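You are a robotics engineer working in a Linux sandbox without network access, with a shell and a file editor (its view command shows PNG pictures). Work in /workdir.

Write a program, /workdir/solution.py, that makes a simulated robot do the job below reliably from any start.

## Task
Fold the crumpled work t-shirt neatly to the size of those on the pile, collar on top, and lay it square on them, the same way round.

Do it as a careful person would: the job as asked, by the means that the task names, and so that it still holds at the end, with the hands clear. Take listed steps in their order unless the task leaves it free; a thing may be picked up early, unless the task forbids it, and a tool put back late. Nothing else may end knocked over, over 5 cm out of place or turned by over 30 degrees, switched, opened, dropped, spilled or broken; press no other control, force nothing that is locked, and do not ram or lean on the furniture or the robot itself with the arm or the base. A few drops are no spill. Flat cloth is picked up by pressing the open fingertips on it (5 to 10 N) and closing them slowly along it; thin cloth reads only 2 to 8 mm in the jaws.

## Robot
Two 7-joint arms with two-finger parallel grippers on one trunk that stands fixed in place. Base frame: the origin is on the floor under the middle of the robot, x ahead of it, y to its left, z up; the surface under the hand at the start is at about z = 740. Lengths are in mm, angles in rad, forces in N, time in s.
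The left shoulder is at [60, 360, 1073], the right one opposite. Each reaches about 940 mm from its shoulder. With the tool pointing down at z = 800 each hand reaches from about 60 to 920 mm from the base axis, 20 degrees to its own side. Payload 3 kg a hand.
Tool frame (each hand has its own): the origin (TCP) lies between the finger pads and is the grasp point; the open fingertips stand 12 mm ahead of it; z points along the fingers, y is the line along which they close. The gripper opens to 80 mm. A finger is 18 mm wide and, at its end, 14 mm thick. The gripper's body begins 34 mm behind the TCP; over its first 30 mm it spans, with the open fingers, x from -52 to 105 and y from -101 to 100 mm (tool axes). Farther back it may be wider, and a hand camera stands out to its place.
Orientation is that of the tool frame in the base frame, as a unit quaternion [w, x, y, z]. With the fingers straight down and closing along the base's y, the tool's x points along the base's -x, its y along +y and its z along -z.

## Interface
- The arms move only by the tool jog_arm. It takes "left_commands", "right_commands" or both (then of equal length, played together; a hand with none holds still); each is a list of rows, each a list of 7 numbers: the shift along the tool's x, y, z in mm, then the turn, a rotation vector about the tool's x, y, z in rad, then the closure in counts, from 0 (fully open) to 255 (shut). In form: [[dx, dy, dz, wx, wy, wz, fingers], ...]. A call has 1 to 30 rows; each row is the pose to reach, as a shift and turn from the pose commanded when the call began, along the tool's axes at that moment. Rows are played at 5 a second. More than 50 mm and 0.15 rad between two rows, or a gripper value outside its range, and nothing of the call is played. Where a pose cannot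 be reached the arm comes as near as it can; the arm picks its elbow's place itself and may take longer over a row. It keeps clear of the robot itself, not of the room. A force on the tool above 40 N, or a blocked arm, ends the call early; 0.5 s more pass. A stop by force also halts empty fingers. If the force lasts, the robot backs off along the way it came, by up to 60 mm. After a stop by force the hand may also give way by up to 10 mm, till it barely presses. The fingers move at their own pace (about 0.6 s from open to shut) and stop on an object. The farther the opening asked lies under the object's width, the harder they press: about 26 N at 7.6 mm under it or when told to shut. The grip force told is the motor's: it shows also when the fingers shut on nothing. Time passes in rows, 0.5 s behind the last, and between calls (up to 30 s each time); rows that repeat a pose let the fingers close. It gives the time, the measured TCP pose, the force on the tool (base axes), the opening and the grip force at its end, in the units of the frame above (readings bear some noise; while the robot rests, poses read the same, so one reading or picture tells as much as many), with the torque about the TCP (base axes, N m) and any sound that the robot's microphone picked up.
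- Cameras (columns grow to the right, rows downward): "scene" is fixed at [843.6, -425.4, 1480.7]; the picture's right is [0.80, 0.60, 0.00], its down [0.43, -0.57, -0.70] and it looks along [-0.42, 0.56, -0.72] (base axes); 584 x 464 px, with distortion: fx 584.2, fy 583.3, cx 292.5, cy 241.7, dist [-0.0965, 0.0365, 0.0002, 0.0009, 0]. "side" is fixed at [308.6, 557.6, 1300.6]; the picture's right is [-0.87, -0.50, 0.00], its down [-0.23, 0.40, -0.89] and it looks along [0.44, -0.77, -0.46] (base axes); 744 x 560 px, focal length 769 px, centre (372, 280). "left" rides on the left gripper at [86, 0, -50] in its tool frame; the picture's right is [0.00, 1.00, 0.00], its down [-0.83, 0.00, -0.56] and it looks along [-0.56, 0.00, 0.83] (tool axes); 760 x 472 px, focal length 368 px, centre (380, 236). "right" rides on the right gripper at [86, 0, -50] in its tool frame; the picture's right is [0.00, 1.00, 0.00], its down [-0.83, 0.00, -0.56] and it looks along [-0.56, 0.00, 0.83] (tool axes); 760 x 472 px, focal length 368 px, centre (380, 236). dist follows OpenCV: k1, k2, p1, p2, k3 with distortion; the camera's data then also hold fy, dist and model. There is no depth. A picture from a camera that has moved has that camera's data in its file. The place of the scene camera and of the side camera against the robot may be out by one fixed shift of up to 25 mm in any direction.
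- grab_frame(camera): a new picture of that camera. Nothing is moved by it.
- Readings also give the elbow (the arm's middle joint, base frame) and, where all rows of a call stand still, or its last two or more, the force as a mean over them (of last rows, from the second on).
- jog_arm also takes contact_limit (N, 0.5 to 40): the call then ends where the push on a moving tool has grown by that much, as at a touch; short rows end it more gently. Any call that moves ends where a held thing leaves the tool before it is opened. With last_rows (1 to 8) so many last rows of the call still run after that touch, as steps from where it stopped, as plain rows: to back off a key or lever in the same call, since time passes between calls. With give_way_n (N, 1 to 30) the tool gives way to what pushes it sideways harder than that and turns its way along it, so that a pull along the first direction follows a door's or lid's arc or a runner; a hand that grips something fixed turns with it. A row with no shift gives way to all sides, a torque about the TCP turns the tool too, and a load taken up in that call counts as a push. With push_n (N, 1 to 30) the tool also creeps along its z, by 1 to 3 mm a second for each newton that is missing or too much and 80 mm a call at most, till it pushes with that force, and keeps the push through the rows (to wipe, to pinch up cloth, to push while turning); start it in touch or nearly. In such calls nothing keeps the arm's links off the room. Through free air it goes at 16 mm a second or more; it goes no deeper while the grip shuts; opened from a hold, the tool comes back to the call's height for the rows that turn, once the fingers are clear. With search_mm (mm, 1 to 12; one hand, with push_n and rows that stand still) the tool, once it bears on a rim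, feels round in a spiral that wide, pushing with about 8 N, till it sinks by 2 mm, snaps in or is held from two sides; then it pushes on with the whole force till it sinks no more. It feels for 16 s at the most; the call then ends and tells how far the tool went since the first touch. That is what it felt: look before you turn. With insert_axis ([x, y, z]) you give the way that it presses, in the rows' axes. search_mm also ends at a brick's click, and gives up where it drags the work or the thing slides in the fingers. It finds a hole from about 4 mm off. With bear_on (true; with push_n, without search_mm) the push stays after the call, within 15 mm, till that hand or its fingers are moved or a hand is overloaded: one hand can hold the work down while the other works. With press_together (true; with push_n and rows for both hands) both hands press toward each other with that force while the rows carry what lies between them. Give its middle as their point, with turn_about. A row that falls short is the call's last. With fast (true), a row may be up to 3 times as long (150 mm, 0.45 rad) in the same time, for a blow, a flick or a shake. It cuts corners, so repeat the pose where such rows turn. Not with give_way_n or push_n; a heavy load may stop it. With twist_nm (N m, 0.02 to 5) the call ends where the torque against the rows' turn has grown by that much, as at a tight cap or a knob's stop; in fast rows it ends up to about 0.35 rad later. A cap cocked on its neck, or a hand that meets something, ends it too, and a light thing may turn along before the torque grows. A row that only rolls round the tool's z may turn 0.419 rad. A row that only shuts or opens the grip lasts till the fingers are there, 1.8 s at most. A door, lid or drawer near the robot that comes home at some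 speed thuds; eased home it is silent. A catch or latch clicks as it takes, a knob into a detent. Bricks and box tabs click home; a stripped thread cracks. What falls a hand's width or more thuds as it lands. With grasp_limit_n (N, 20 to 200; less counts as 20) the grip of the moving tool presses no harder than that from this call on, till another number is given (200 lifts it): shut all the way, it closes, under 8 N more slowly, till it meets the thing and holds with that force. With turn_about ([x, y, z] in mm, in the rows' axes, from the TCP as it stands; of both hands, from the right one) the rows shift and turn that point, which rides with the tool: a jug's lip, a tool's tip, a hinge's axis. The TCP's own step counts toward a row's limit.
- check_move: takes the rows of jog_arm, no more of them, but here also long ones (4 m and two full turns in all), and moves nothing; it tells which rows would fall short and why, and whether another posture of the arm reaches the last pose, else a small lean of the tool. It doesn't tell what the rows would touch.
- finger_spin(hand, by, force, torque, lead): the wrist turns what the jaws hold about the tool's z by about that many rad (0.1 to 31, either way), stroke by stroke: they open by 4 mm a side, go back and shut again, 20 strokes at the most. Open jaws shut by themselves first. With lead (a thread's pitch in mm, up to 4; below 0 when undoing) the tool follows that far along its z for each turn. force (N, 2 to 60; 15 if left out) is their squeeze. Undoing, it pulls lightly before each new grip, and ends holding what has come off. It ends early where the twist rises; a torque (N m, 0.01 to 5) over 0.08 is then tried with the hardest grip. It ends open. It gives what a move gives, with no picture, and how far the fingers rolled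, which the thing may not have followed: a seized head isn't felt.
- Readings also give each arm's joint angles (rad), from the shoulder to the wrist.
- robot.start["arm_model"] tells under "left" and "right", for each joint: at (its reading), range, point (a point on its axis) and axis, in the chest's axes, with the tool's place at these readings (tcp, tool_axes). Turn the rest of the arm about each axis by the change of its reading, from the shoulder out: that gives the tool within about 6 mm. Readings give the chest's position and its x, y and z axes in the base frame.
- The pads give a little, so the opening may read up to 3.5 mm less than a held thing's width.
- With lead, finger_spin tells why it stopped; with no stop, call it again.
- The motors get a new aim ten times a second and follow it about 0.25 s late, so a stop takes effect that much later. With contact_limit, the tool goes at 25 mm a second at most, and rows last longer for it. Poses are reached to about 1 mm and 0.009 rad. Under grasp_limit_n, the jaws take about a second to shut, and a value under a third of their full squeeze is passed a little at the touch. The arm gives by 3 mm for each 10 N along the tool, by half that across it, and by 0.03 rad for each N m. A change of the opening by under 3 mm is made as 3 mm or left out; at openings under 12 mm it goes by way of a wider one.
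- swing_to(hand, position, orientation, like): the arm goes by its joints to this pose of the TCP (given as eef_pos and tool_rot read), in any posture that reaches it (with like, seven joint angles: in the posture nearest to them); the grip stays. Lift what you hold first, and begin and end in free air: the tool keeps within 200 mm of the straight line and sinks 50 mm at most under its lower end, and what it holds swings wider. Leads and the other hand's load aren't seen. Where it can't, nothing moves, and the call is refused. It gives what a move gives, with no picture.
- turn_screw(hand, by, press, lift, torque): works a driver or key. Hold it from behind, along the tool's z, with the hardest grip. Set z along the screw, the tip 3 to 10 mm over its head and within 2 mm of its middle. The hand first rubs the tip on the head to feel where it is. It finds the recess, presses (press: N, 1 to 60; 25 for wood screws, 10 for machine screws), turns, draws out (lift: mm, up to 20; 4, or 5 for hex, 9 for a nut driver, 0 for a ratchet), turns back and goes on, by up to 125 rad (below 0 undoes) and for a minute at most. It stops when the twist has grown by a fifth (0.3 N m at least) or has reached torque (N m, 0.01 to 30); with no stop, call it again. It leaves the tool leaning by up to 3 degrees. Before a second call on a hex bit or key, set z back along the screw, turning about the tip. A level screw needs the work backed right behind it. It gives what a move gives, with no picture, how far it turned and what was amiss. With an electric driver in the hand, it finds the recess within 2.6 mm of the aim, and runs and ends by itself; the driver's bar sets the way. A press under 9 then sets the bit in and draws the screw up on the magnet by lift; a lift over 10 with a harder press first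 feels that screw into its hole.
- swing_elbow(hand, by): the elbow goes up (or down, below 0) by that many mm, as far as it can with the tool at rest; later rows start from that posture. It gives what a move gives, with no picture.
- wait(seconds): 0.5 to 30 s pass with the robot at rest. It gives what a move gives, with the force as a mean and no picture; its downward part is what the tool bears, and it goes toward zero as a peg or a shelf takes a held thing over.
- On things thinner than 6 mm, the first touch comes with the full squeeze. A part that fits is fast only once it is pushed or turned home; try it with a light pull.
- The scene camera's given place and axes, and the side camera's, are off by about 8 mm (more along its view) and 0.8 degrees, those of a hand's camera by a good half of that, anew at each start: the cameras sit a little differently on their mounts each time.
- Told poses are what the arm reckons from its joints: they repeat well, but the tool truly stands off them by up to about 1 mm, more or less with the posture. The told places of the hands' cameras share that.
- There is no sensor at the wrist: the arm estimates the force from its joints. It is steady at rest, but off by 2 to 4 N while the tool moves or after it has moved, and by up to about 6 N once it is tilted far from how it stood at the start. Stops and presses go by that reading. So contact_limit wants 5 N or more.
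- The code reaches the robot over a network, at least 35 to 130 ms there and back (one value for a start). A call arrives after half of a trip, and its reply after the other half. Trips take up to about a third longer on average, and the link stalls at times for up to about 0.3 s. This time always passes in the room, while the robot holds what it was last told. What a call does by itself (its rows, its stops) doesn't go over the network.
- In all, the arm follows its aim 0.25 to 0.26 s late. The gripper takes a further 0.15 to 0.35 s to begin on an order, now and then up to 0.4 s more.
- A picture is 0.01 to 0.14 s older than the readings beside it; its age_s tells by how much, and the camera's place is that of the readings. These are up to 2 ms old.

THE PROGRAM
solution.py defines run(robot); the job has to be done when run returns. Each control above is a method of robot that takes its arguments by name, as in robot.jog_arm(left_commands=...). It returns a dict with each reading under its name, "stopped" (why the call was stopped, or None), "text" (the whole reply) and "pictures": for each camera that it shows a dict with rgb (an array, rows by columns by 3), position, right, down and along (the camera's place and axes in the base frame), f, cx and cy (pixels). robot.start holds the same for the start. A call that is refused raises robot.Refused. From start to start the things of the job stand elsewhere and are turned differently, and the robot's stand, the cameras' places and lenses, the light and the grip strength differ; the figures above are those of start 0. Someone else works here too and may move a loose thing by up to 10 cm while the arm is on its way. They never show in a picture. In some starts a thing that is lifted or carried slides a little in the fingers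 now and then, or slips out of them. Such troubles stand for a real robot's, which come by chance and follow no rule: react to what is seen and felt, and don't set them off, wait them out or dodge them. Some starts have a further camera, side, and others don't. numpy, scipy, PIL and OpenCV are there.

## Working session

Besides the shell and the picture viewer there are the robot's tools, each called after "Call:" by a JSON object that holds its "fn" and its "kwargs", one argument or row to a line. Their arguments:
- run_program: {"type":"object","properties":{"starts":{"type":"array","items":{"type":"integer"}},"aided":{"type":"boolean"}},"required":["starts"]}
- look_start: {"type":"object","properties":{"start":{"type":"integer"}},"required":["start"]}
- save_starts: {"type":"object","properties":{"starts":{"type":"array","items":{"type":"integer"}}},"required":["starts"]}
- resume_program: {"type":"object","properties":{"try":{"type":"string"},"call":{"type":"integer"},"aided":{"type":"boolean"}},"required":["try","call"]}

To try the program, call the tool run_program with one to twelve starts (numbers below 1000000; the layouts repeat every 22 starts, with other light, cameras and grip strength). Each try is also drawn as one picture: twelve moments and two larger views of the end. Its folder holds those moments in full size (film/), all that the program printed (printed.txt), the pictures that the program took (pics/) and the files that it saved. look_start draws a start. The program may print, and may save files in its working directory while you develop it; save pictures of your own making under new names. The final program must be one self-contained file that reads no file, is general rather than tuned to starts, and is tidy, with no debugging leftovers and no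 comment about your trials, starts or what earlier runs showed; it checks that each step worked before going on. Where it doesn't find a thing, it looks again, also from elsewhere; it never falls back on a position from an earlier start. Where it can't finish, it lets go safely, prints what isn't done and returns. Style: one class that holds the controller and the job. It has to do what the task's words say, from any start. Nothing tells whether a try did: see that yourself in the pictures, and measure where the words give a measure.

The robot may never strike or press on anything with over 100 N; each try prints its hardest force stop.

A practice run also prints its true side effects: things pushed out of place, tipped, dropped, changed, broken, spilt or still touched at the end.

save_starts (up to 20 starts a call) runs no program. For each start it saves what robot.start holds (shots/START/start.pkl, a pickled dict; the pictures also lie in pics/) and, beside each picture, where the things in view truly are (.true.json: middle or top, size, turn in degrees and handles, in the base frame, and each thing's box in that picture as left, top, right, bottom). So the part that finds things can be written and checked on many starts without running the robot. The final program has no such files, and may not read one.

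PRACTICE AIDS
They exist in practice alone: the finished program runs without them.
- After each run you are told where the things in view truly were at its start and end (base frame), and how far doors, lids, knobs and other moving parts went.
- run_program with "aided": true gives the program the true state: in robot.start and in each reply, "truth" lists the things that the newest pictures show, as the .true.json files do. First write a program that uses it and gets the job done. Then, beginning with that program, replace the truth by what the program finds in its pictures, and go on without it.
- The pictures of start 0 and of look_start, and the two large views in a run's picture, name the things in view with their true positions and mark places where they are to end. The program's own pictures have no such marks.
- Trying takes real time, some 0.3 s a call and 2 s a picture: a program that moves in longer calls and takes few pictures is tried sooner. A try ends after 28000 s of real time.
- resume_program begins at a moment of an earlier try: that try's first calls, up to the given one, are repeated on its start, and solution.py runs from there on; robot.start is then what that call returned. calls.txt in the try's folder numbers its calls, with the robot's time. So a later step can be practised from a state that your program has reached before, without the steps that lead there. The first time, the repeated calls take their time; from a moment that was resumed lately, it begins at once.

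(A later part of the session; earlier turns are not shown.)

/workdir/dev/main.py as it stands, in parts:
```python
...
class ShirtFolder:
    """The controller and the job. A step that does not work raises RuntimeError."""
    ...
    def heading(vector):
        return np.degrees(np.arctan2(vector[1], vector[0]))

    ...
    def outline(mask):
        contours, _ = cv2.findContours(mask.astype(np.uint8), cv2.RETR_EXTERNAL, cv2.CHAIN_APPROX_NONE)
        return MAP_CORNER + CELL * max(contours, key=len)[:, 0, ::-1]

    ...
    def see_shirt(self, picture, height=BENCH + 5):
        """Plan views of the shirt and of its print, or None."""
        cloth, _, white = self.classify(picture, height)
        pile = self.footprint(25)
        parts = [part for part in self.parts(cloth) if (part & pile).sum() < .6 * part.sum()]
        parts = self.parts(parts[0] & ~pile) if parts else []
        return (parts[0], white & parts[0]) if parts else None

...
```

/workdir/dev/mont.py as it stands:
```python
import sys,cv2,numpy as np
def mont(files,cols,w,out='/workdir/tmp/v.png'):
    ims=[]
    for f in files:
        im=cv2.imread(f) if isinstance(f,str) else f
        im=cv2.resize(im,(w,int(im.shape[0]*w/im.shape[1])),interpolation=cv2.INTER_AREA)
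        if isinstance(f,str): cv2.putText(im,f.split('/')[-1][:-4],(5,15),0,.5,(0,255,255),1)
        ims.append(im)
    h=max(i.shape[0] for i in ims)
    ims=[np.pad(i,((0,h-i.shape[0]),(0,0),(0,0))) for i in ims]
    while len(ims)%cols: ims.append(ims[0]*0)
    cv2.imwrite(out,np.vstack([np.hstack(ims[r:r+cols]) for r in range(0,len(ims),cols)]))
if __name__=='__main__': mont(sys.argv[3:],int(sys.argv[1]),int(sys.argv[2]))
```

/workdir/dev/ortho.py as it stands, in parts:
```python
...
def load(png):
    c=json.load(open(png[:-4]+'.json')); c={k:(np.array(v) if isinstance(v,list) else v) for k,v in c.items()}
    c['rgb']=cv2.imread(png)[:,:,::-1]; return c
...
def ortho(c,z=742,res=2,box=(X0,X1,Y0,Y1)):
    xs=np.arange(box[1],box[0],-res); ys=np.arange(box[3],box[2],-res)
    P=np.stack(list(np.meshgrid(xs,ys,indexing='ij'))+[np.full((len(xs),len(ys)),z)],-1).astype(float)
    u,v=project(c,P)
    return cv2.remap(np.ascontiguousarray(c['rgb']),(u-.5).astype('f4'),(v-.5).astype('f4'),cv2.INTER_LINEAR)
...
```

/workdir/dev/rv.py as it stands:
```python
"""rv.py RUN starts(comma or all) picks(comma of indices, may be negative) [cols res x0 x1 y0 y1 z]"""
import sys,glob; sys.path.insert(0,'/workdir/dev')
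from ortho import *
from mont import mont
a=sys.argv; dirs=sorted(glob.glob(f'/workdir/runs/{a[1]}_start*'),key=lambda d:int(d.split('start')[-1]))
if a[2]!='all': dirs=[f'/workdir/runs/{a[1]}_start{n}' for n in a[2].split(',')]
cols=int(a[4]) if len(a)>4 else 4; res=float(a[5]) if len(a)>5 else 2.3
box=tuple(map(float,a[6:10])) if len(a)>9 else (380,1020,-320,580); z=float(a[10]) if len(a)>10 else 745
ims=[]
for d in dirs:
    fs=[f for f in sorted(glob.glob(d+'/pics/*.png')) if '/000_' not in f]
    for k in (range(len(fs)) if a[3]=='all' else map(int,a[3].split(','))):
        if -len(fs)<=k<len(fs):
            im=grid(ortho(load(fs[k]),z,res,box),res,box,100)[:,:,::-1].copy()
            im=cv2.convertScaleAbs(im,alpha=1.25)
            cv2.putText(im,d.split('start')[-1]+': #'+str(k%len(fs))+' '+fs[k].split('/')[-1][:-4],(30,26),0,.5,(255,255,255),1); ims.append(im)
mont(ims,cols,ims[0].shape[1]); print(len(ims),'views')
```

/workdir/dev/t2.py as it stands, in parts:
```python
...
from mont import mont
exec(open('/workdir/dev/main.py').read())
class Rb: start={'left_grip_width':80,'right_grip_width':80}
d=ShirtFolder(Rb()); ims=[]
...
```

View /workdir/tmp/v.png

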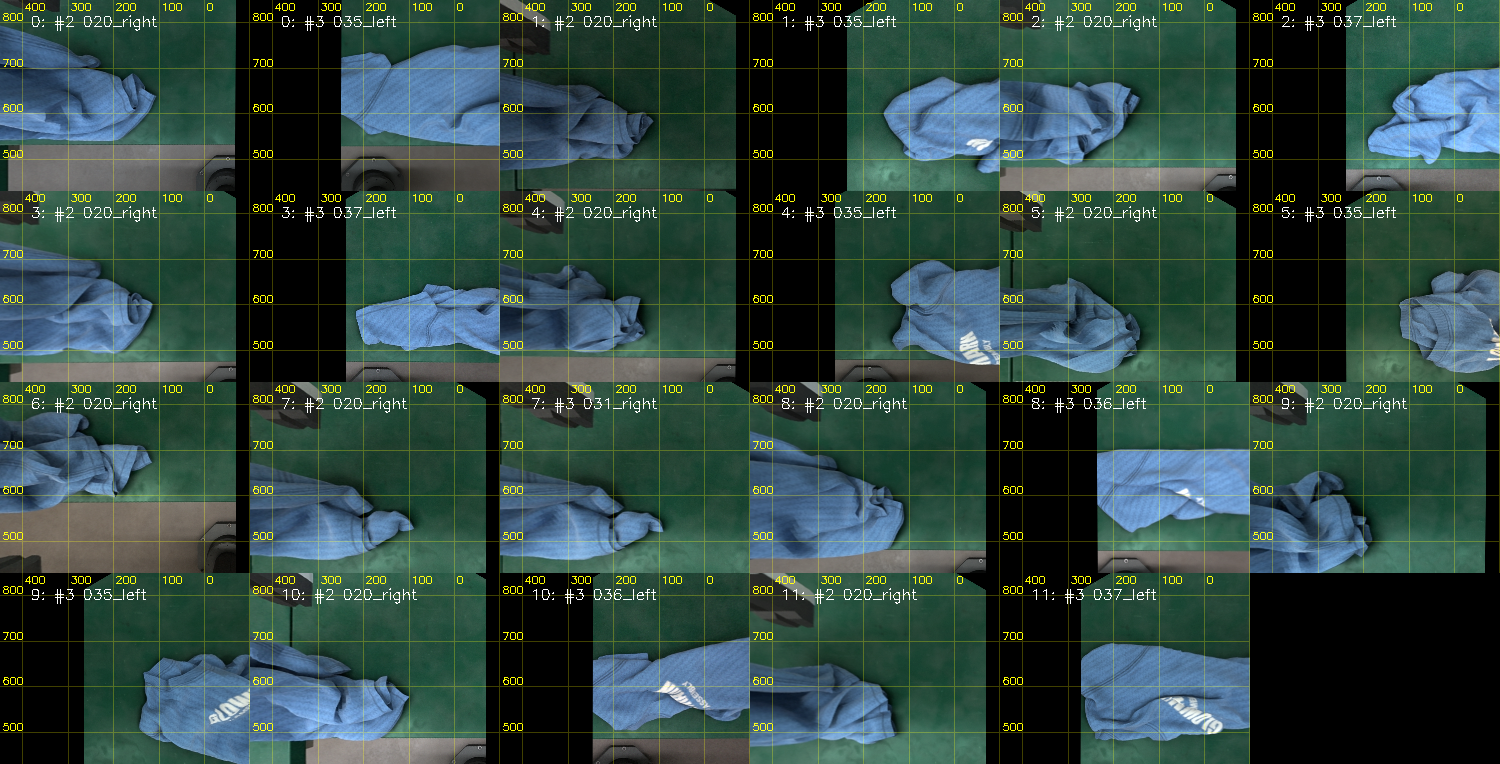

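```bash
cd /workdir; python3 dev/rv.py 044 0,1,2,3,4,5,8,9,10,11 4,5 5 2.8; for n in 1 3 7 8 10; do echo "== $n"; grep -v '^[0-9]*   \. ' runs/044_start$n/log.txt | grep '^[0-9]' | cut -c1-170 | tail -n +4; done
```

```text
18 views
== 1
10   T 2 [[538 -256 741] [691 -136 742] [669 151 744] [567 -210 741]] neck [706 130 742] open 0.33 top 792
10 heap [594 269]
32   T 3 [[587 110 745] [647 228 742] [620 340 1052] [589 278 741]] neck [652 332 991] open 0.12 top 1175
32 tail right [582 114] [582 132]
55   T 4 [[586 -222 1154] [562 -171 875] [645 75 741] [500 -68 741]] neck [603 59 742] open 0.18 top 1168
55 tail left [602 158] [600 141]
81   T 5 [[477 -222 755] [722 -47 742] [558 487 752] [903 100 742]] neck [693 408 742] open 0.53 top 780
81 diagonal 107056 [265 376] 448
81 shoulder [857 233]
118   T 6 [[525 -194 748] [663 -239 742] [920 245 746] [503 343 745]] neck [599 439 742] open 0.69 top 782
118 marks [684 448] [798 374] [942 218] [702 -260] area 247848
== 3
10   T 2 [[589 -196 741] [753 -90 742] [756 198 744] [623 -152 741]] neck [791 174 742] open 0.33 top 792
10 heap [696 313]
33   T 3 [[606 117 742] [697 229 743] [653 337 1078] [634 279 741]] neck [673 344 999] open 0.13 top 1178
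33 tail right [600 114] [595 130]
62   T 4 [[602 -210 1155] [574 -234 809] [570 218 750] [590 -129 741]] neck [608 102 749] open 0.16 top 1165
62 tail left [586 218] [578 203]
93   T 5 [[506 -215 765] [802 2 766] [502 487 748] [931 7 746]] neck [829 347 742] open 0.53 top 780
93 diagonal 126824 [274 348] 453
93 shoulder [904 219]
138   T 6 [[589 -188 749] [763 -191 750] [921 327 761] [617 290 752]] neck [571 442 742] open 0.61 top 782
138 marks [654 458] [782 408] [944 312] [782 -212] area 216264
138 white 2516
== 7
10   T 2 [[494 -199 741] [676 -131 742] [742 149 744] [536 -163 741]] neck [771 118 742] open 0.33 top 792
10 heap [701 289]
32   T 3 [[533 107 742] [576 186 746] [617 317 1064] [605 221 749]] neck [657 349 1008] open 0.11 top 1176
32 tail right [530 90] [536 107]
43   T 4 [[526 110 743] [576 186 746] [617 316 1064] [605 221 749]] neck [657 349 1008] open 0.11 top 1176
43 tail right [524 92] [534 107]
55   T 5 [[525 109 742] [579 186 744] [617 316 1064] [605 220 749]] neck [657 349 1008] open 0.11 top 1176
55 tail right [524 90] [532 106]
88   T 6 [[576 -198 1151] [501 -194 742] [542 257 754] [608 -54 741]] neck [517 119 742] open 0.24 top 1171
88 tail left [590 236] [585 221]
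118   T 7 [[449 -199 765] [809 54 752] [466 497 747] [933 45 745]] neck [744 373 747] open 0.51 top 786
118 diagonal 125688 [284 371] 485
118 shoulder [888 181]
== 8
10   T 2 [[660 -212 741] [812 -90 742] [786 197 744] [689 -165 741]] neck [823 176 742] open 0.33 top 792
10 heap [702 312]
36   T 3 [[582 124 743] [686 283 745] [617 365 1028] [520 270 741]] neck [662 374 964] open 0.14 top 1173
36 tail right [544 112] [548 127]
64   T 4 [[616 -207 1136] [565 -230 742] [637 253 743] [602 -77 741]] neck [591 114 742] open 0.19 top 1160
64 tail left [692 236] [681 222]
96   T 5 [[523 -216 748] [869 74 752] [532 514 743] [917 48 741]] neck [776 385 742] open 0.54 top 777
96 diagonal 108528 [262 366] 429
96 shoulder [857 262]
== 10
10   T 2 [[687 -358 741] [818 -214 742] [748 66 744] [708 -307 741]] neck [788 51 742] open 0.33 top 792
10 heap [654 168]
32   T 3 [[578 111 742] [644 245 743] [628 348 1029] [568 275 741]] neck [677 358 964] open 0.13 top 1171
32 tail right [576 102] [573 120]
57   T 4 [[607 -207 1143] [683 -213 742] [644 208 741] [557 -25 741]] neck [579 145 742] open 0.2 top 1159
57 tail left [658 246] [649 231]
89   T 5 [[502 -205 752] [854 69 751] [543 441 777] [873 113 741]] neck [759 414 757] open 0.5 top 788
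89 diagonal 95372 [251 394] 396
89 shoulder [865 265]
129   T 6 [[591 -175 747] [793 -184 742] [927 350 745] [559 326 751]] neck [591 454 742] open 0.65 top 781
129 marks [678 464] [808 410] [936 336] [790 -184] area 228312
129 white 5600
169   T 7 [[833 -179 742] [590 -171 747] [539 373 745] [917 329 741]] neck [604 478 742] open 0.72 top 790
169 marks [672 500] [798 444] [946 310] [848 -170] area 258508
169 white 0
```

View /workdir/tmp/v.png

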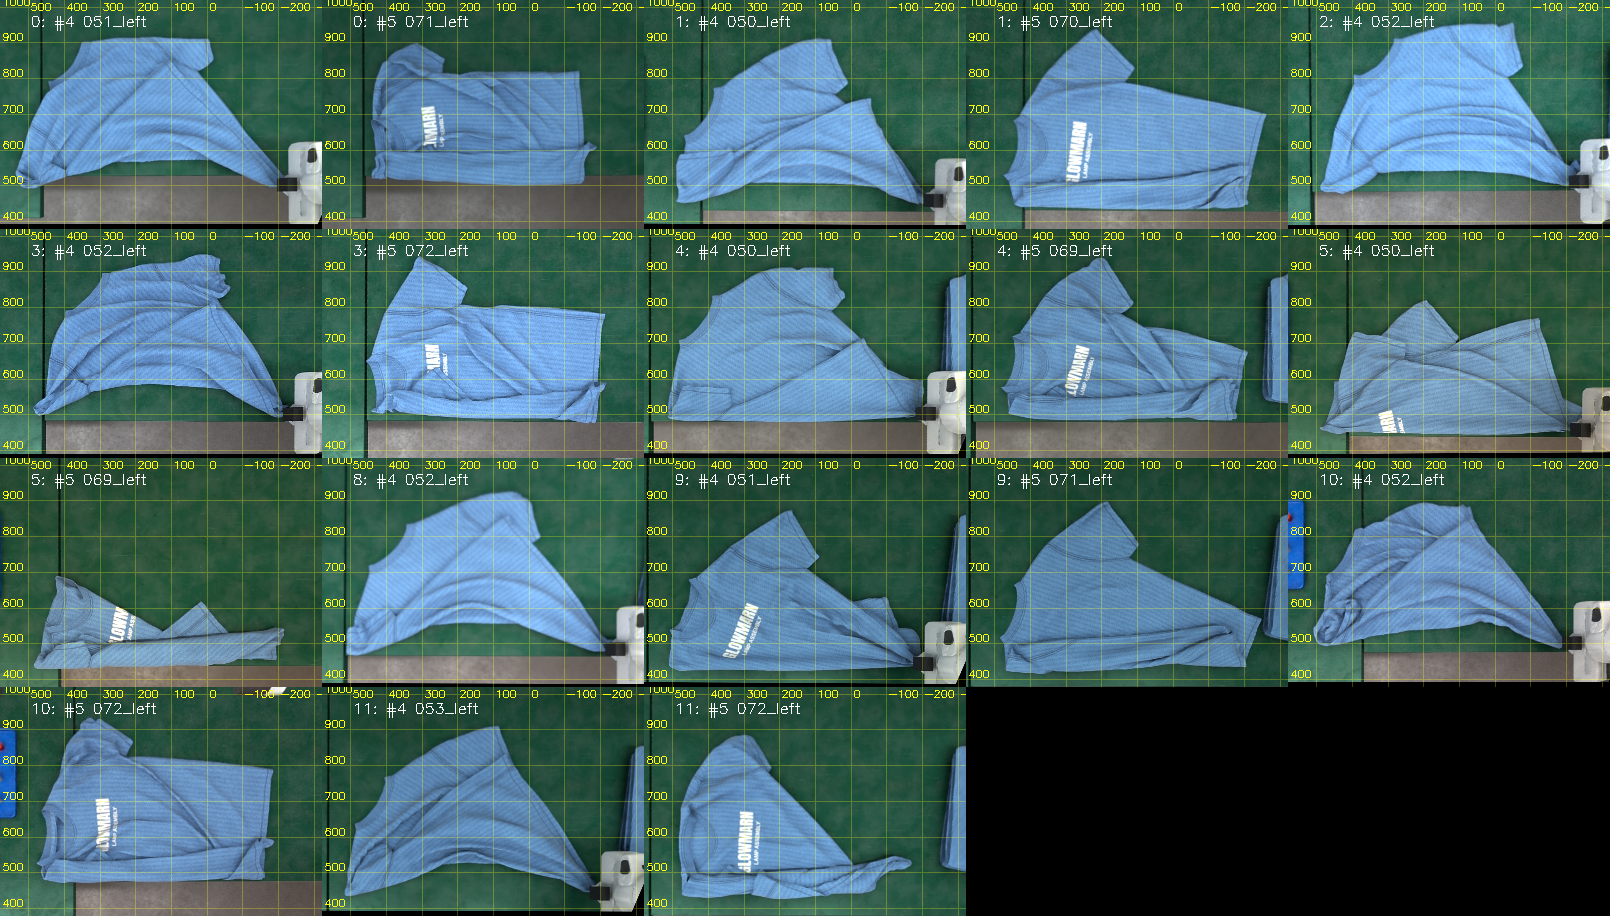

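```bash
cd /workdir; for n in 3 8 10 6; do echo "== $n"; grep '^[0-9]' runs/044_start$n/log.txt | cut -c1-260 | tail -n 7; done; echo == 7; grep '^[0-9]' runs/044_start7/log.txt | cut -c1-260 | sed -n '14,32p'; grep '^[0-9]' runs/044_start7/log.txt | cut -c1-260 | tail -5; python3 dev/rv.py 044 10 5,6 2 1.2
```

```text
== 3
133   . let_go l:[541 418 863] F[-1, -3, 0] w80.0 r:[580 -182 863] F[1, 0, 0] w80.0 
138   T 6 [[589 -188 749] [763 -191 750] [921 327 761] [617 290 752]] neck [571 442 742] open 0.61 top 782
138 marks [654 458] [782 408] [944 312] [782 -212] area 216264
138 white 2516
145   . pinch l:[773 397 760] F[0, -1, 2] w40.0 r:[768 -198 761] F[-1, 1, 0] w40.0 
146   . pinch l:[773 397 755] F[0, -2, 3] w40.0 r:[769 -198 755] F[-3, 2, 5] w39.8 
153   . pinch l:[774 397 756] F[-3, -1, 7] w3.5 r:[770 -197 755] F[-2, 3, 8] w0.0 
== 8
93   . let_go l:[498 470 865] F[1, -1, 0] w79.9 r:[499 -200 775] F[2, 0, -1] w4.0 
96   T 5 [[523 -216 748] [869 74 752] [532 514 743] [917 48 741]] neck [776 385 742] open 0.54 top 777
96 diagonal 108528 [262 366] 429
96 shoulder [857 262]
100   . pinch l:[856 261 760] F[0, 0, 1] w40.0 r:[499 -200 775] F[2, -1, -2] w4.0 
102   . pinch l:[857 261 755] F[-2, -1, 8] w40.0 r:[499 -200 775] F[2, -1, -2] w4.0 
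109   . pinch l:[858 261 755] F[0, 0, 7] w0.4 r:[499 -200 775] F[2, -1, -2] w4.0 
== 10
183   . fold_sleeve l:[766 267 765] F[0, 0, 2] w4.5 r:[400 -540 1150] F[0, -1, 0] w79.4 
184   . let_go l:[766 267 765] F[0, -1, 0] w34.3 r:[400 -540 1150] F[0, -1, 0] w79.4 
185   . let_go l:[767 268 855] F[1, -1, 1] w34.3 r:[401 -540 1150] F[0, -1, 0] w79.4 
187   . let_go l:[767 268 854] F[0, -2, -1] w80.1 r:[400 -540 1150] F[0, -1, 0] w79.4 
196   . pinch l:[788 433 760] F[-1, 0, 0] w39.9 r:[834 -157 760] F[0, 0, 1] w39.5 
198   . pinch l:[790 433 754] F[-1, -1, 4] w39.9 r:[835 -157 756] F[-2, 0, 5] w39.5 
199   . pinch l:[791 434 753] F[0, -1, 4] w5.9 r:[835 -155 756] F[-2, 0, 2] w2.8 stopped in row 3 (left hand): the force on the tool passed its limit at 40 N (the readings are from after the stop); the commanded pose is now the measured one
== 6
33 tail right [674 118] [680 135]
36   . pinch l:[694 369 1160] F[1, 1, -1] w6.2 r:[680 134 760] F[0, 2, 0] w40.0 
38   . pinch l:[694 369 1160] F[1, 1, -1] w6.2 r:[680 134 754] F[1, -2, 6] w40.0 
41   . pinch l:[694 369 1160] F[1, 1, -1] w6.2 r:[680 136 754] F[-2, 0, 8] w4.3 
42   . untangle l:[694 369 1160] F[2, 0, -1] w6.2 r:[680 134 869] F[2, 5, -1] w4.3 
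44   . untangle l:[694 369 1160] F[2, 0, 0] w80.0 r:[680 134 870] F[2, 4, 0] w4.3 
50   . hang_and_trail l:[400 540 1150] F[0, -1, 0] w80.0 r:[691 205 1415] F[-2, 0, -4] w3.7  right hand out of reach, approached as far as the arm can: row 14 (row 14: the arm is stretched; short by 10.0 mm and 0.035 rad)
== 7
35   . pinch l:[570 370 1160] F[0, -1, -2] w6.7 r:[537 107 760] F[-1, 0, -1] w40.1 
37   . pinch l:[569 370 1160] F[1, 0, -2] w6.7 r:[536 108 752] F[-2, -2, 8] w39.8 
38   . pinch l:[570 370 1160] F[0, -1, -2] w6.7 r:[537 107 752] F[0, 0, 1] w33.8 stopped in row 2 (right hand): the force on the tool passed its limit at 40 N (the readings are from after the stop); the commanded pose is now the measured one
39   . let_go l:[570 370 1160] F[0, -1, -2] w6.7 r:[536 108 752] F[-2, 0, -1] w34.1 
40   . let_go l:[570 370 1160] F[1, 0, -2] w6.7 r:[537 107 842] F[-1, 0, -1] w33.8 
42   . let_go l:[570 370 1160] F[1, 0, -2] w6.7 r:[537 108 842] F[-1, 0, -2] w79.9 
43   T 4 [[526 110 743] [576 186 746] [617 316 1064] [605 221 749]] neck [657 349 1008] open 0.11 top 1176
43 tail right [524 92] [534 107]
46   . pinch l:[570 370 1160] F[1, 0, -2] w6.7 r:[534 106 761] F[-2, 0, -1] w40.1 
48   . pinch l:[569 370 1160] F[1, 0, -2] w6.7 r:[535 107 752] F[-5, -4, 9] w40.1 
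49   . pinch l:[570 370 1160] F[0, 0, -2] w6.7 r:[534 107 752] F[-1, 0, 0] w20.2 stopped in row 2 (right hand): the force on the tool passed its limit at 40 N (the readings are from after the stop); the commanded pose is now the measured one
50   . let_go l:[570 370 1160] F[0, 0, -2] w6.7 r:[534 107 752] F[-1, 0, 0] w34.1 
51   . let_go l:[570 370 1160] F[0, 1, -2] w6.7 r:[534 107 842] F[-2, -1, -1] w34.1 
53   . let_go l:[570 370 1160] F[0, 1, -2] w6.7 r:[535 107 842] F[-1, 0, 0] w79.4 
55   T 5 [[525 109 742] [579 186 744] [617 316 1064] [605 220 749]] neck [657 349 1008] open 0.11 top 1176
55 tail right [524 90] [532 106]
60   . pinch l:[570 370 1160] F[0, 2, -1] w6.7 r:[531 107 760] F[-1, -1, 0] w39.6 
61   . pinch l:[570 370 1160] F[0, 2, -1] w6.7 r:[532 107 752] F[-2, -3, 9] w39.6 
72   . pinch l:[570 370 1160] F[0, 2, -1] w6.7 r:[532 108 752] F[-2, 1, 7] w3.8 
124   . pinch l:[883 180 760] F[3, 1, 1] w39.6 r:[449 -202 777] F[0, -1, -1] w3.6 
126   . pinch l:[887 180 757] F[1, 1, 7] w39.6 r:[449 -202 777] F[1, 0, -1] w3.6 
133   . pinch l:[888 179 757] F[0, -1, 9] w2.6 r:[449 -202 777] F[1, 0, -1] w3.6 
137   . lay_by_side l:[770 278 975] F[1, -2, -2] w2.6 r:[519 -194 1003] F[0, -1, -1] w3.6  left hand out of reach, approached as far as the arm can: row 14 (row 14: joint 7 at its end (1 is at the shoulder); short by 9.0 mm and 0.07 rad)
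137   . lay_by_side l:[770 278 975] F[1, -2, -2] w2.6 r:[519 -194 1003] F[0, -1, -1] w3.6  left hand out of reach, approached as far as the arm can: row 14 (row 14: joint 7 at its end (1 is at the shoulder); short by 9.0 mm and 0.07 rad)
2 views
```

View /workdir/tmp/v.png

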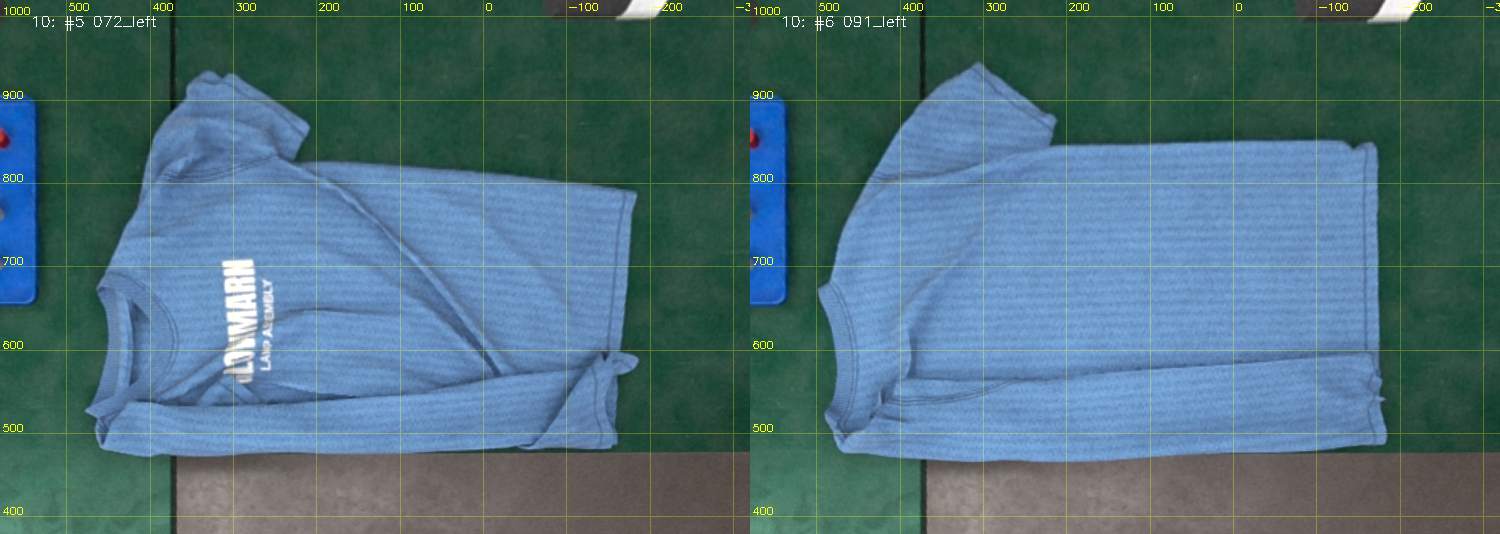

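```bash
cd /workdir; python3 dev/rv.py 044 0,1,2,3,4,5,8,9,10,11 4 5 1.7 430 970 0 540; grep -h 'T [4567] ' runs/044_start{0,2,4,5,9,11}/log.txt | cut -c1-140
```

```text
10 views
60   T 4 [[653 -211 1147] [743 -185 742] [699 294 741] [707 -2 741]] neck [658 173 742] open 0.25 top 1157
85   T 5 [[499 -210 758] [841 117 762] [524 517 770] [905 51 741]] neck [838 386 742] open 0.54 top 777
130   T 6 [[613 -171 742] [815 -126 752] [854 362 741] [606 304 751]] neck [576 435 744] open 0.54 top 784
65   T 4 [[622 -238 1097] [606 -125 815] [550 195 752] [633 -148 741]] neck [632 15 742] open 0.18 top 1160
93   T 5 [[561 -228 747] [768 -4 741] [496 490 751] [908 -18 741]] neck [835 327 744] open 0.6 top 778
55   T 4 [[599 -193 1149] [621 -226 938] [645 82 741] [549 -92 741]] neck [539 62 742] open 0.18 top 1167
81   T 5 [[500 -191 761] [709 -19 758] [544 471 745] [866 100 741]] neck [758 425 742] open 0.6 top 778
114   T 6 [[577 -173 749] [632 -186 743] [923 224 759] [565 349 749]] neck [638 454 742] open 0.56 top 787
60   T 4 [[558 -266 1093] [684 -180 903] [586 17 741] [612 -74 741]] neck [533 121 742] open 0.18 top 1164
86   T 5 [[508 -247 742] [727 -114 747] [696 414 741] [792 231 742]] neck [510 468 742] open 0.55 top 782
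119   T 6 [[447 -181 742] [579 1 745] [445 477 759] [501 374 758]] neck [595 431 746] open 0.29 top 792
60   T 4 [[566 -223 931] [580 -166 1148] [571 -11 749] [554 -3 741]] neck [655 100 742] open 0.18 top 1160
89   T 5 [[609 -80 742] [452 -166 761] [861 194 752] [602 445 750]] neck [603 462 746] open 0.54 top 785
128   T 6 [[569 -238 753] [533 -150 759] [497 381 746] [883 212 752]] neck [587 445 742] open 0.59 top 786
63   T 4 [[574 -186 1132] [628 -183 758] [630 228 741] [548 -8 741]] neck [508 182 741] open 0.23 top 1167
91   T 5 [[464 -176 758] [794 56 751] [488 479 754] [906 124 742]] neck [692 435 742] open 0.53 top 785
131   T 6 [[546 -137 746] [482 214 785] [875 326 741] [505 365 745]] neck [571 456 744] open 0.46 top 798
```

View /workdir/tmp/v.png

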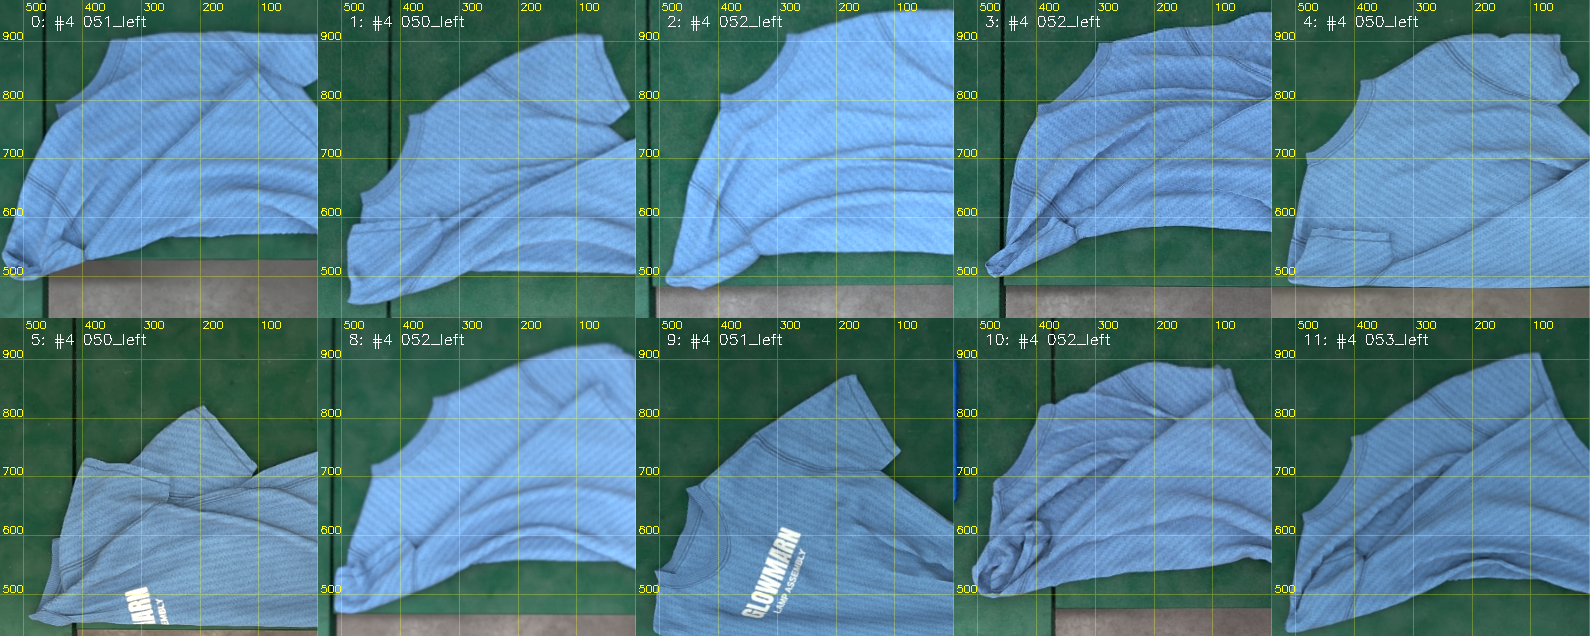

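```bash
cd /workdir; cat > dev/t3.py <<'E'
import sys,glob; sys.path.insert(0,'/workdir/dev')
from ortho import load,ortho
from mont import mont
exec(open('/workdir/dev/main.py').read())
class Rb: start={'left_grip_width':80,'right_grip_width':80}
d=ShirtFolder(Rb()); ims=[]
def resample(points,step=4.):
    run=np.append(0,np.cumsum(np.linalg.norm(np.diff(points,axis=0),axis=1)))
    at=np.arange(0,run[-1],step)
    return np.column_stack([np.interp(at,run,points[:,k]) for k in (0,1)])
def neck(shirt):
    ring=resample(ndimage.gaussian_filter1d(d.outline(shirt),1.5,axis=0,mode='wrap'))@[1,1j]
    u=np.linspace(-117,117,235); v=np.where(np.abs(u)<77,-28*(1-(u/77)**2),-.48*(np.abs(u)-77))
    model=resample(np.column_stack([u,v]))@[1,1j]
    n=len(model); idx=(np.arange(len(ring))[:,None]+np.arange(n))%len(ring); W=ring[idx]
    if (ring.conj()*np.roll(ring,-1)).imag.sum()>0: W=W[:,::-1]
    m=model-model.mean(); c=W.mean(1); turn=((W-c[:,None])*m.conj()).sum(1); turn/=np.abs(turn)
    err=np.sqrt((np.abs(W-c[:,None]-turn[:,None]*m)**2).mean(1))
    k=np.argmin(err); far=np.abs(c-c[k])>80
    return err[k],err[far].min(),c[k]+turn[k]*(model-model.mean())
fs=[]
for n in (0,1,2,3,4,5,8,9,10,11):
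    fs+=[f for f in sorted(glob.glob(f'runs/044_start{n}/pics/*.png')) if '/000_' not in f][4:7]
fs+=['runs/044_start1/pics/'+sorted(f.split('/')[-1] for f in glob.glob('runs/044_start1/pics/*left.png'))[1]]
for f in fs:
    p=load(f); d.pile=(np.array([735,-520.]),0,186,143)
    e,e2,M=neck(d.see_shirt(p)[0])
    box=(400,980,-280,540); r=3.1; im=ortho(p,745,r,box)[:,:,::-1].copy()
    cv2.polylines(im,[np.column_stack([(box[3]-M.imag)/r,(box[1]-M.real)/r]).round().astype(int)],False,(0,255,255),1)
    cv2.putText(im,f.split('/')[1][9:]+f' {e:.1f} / {e2:.1f}',(5,12),0,.45,(255,255,255)); ims.append(im)
mont(ims,6,ims[0].shape[1])
E
python3 dev/t3.py
```

```text
(no output)
```

View /workdir/tmp/v.png

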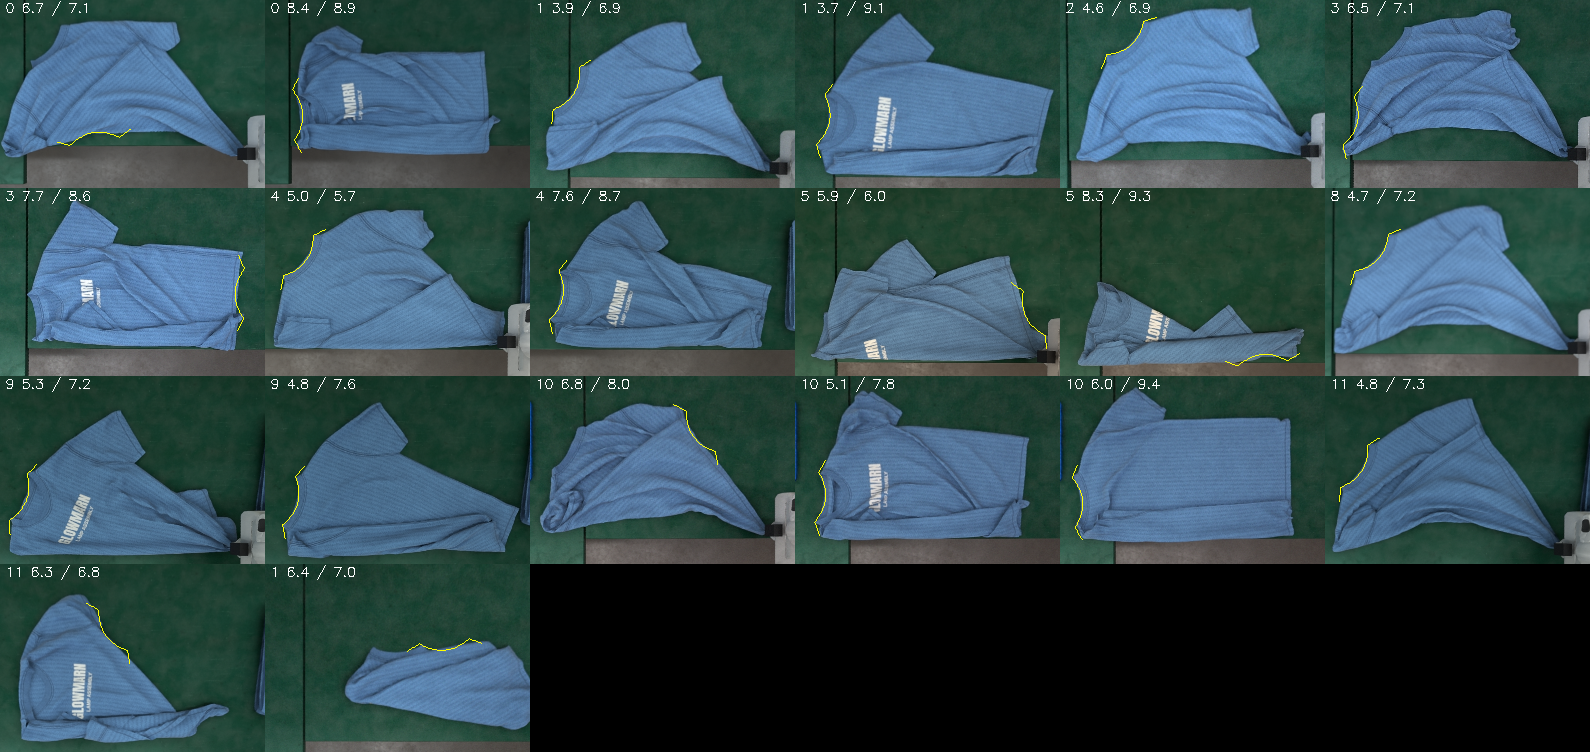

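```bash
cd /workdir; python3 - <<'E'
s=open('dev/t3.py').read()
a=s.index('def neck(shirt):'); b=s.index('fs=[]')
s=s[:a]+'''def neck(shirt):
    points=ndimage.gaussian_filter1d(d.outline(shirt),1.2,axis=0,mode='wrap'); n=len(points)
    hull=np.sort(cv2.convexHull(points.astype('f4'),returnPoints=False)[:,0]); centre=points.mean(0); found=[]
    for i,j in zip(hull,np.append(hull[1:],hull[0]+n)):
        a,b=points[i],points[j%n]; chord=np.linalg.norm(b-a)
        if not 100<chord<230: continue
        normal=np.array([b[1]-a[1],a[0]-b[0]])/chord; normal*=np.sign(normal@(a-centre))
        depth=((a-points[np.arange(i,j)%n])@normal).max()
        if 15<d.heading(normal)<125: found.append((depth,chord,a,b))
    found.sort(key=lambda f:-f[0])
    if not found: return 0,0,np.array([500,600])+0j
    return found[0][0],found[0][1],np.array([found[0][2],found[0][3]])@[1,1j]
'''+s[b:]
open('dev/t3.py','w').write(s)
E
python3 dev/t3.py
```

```text
(no output)
```

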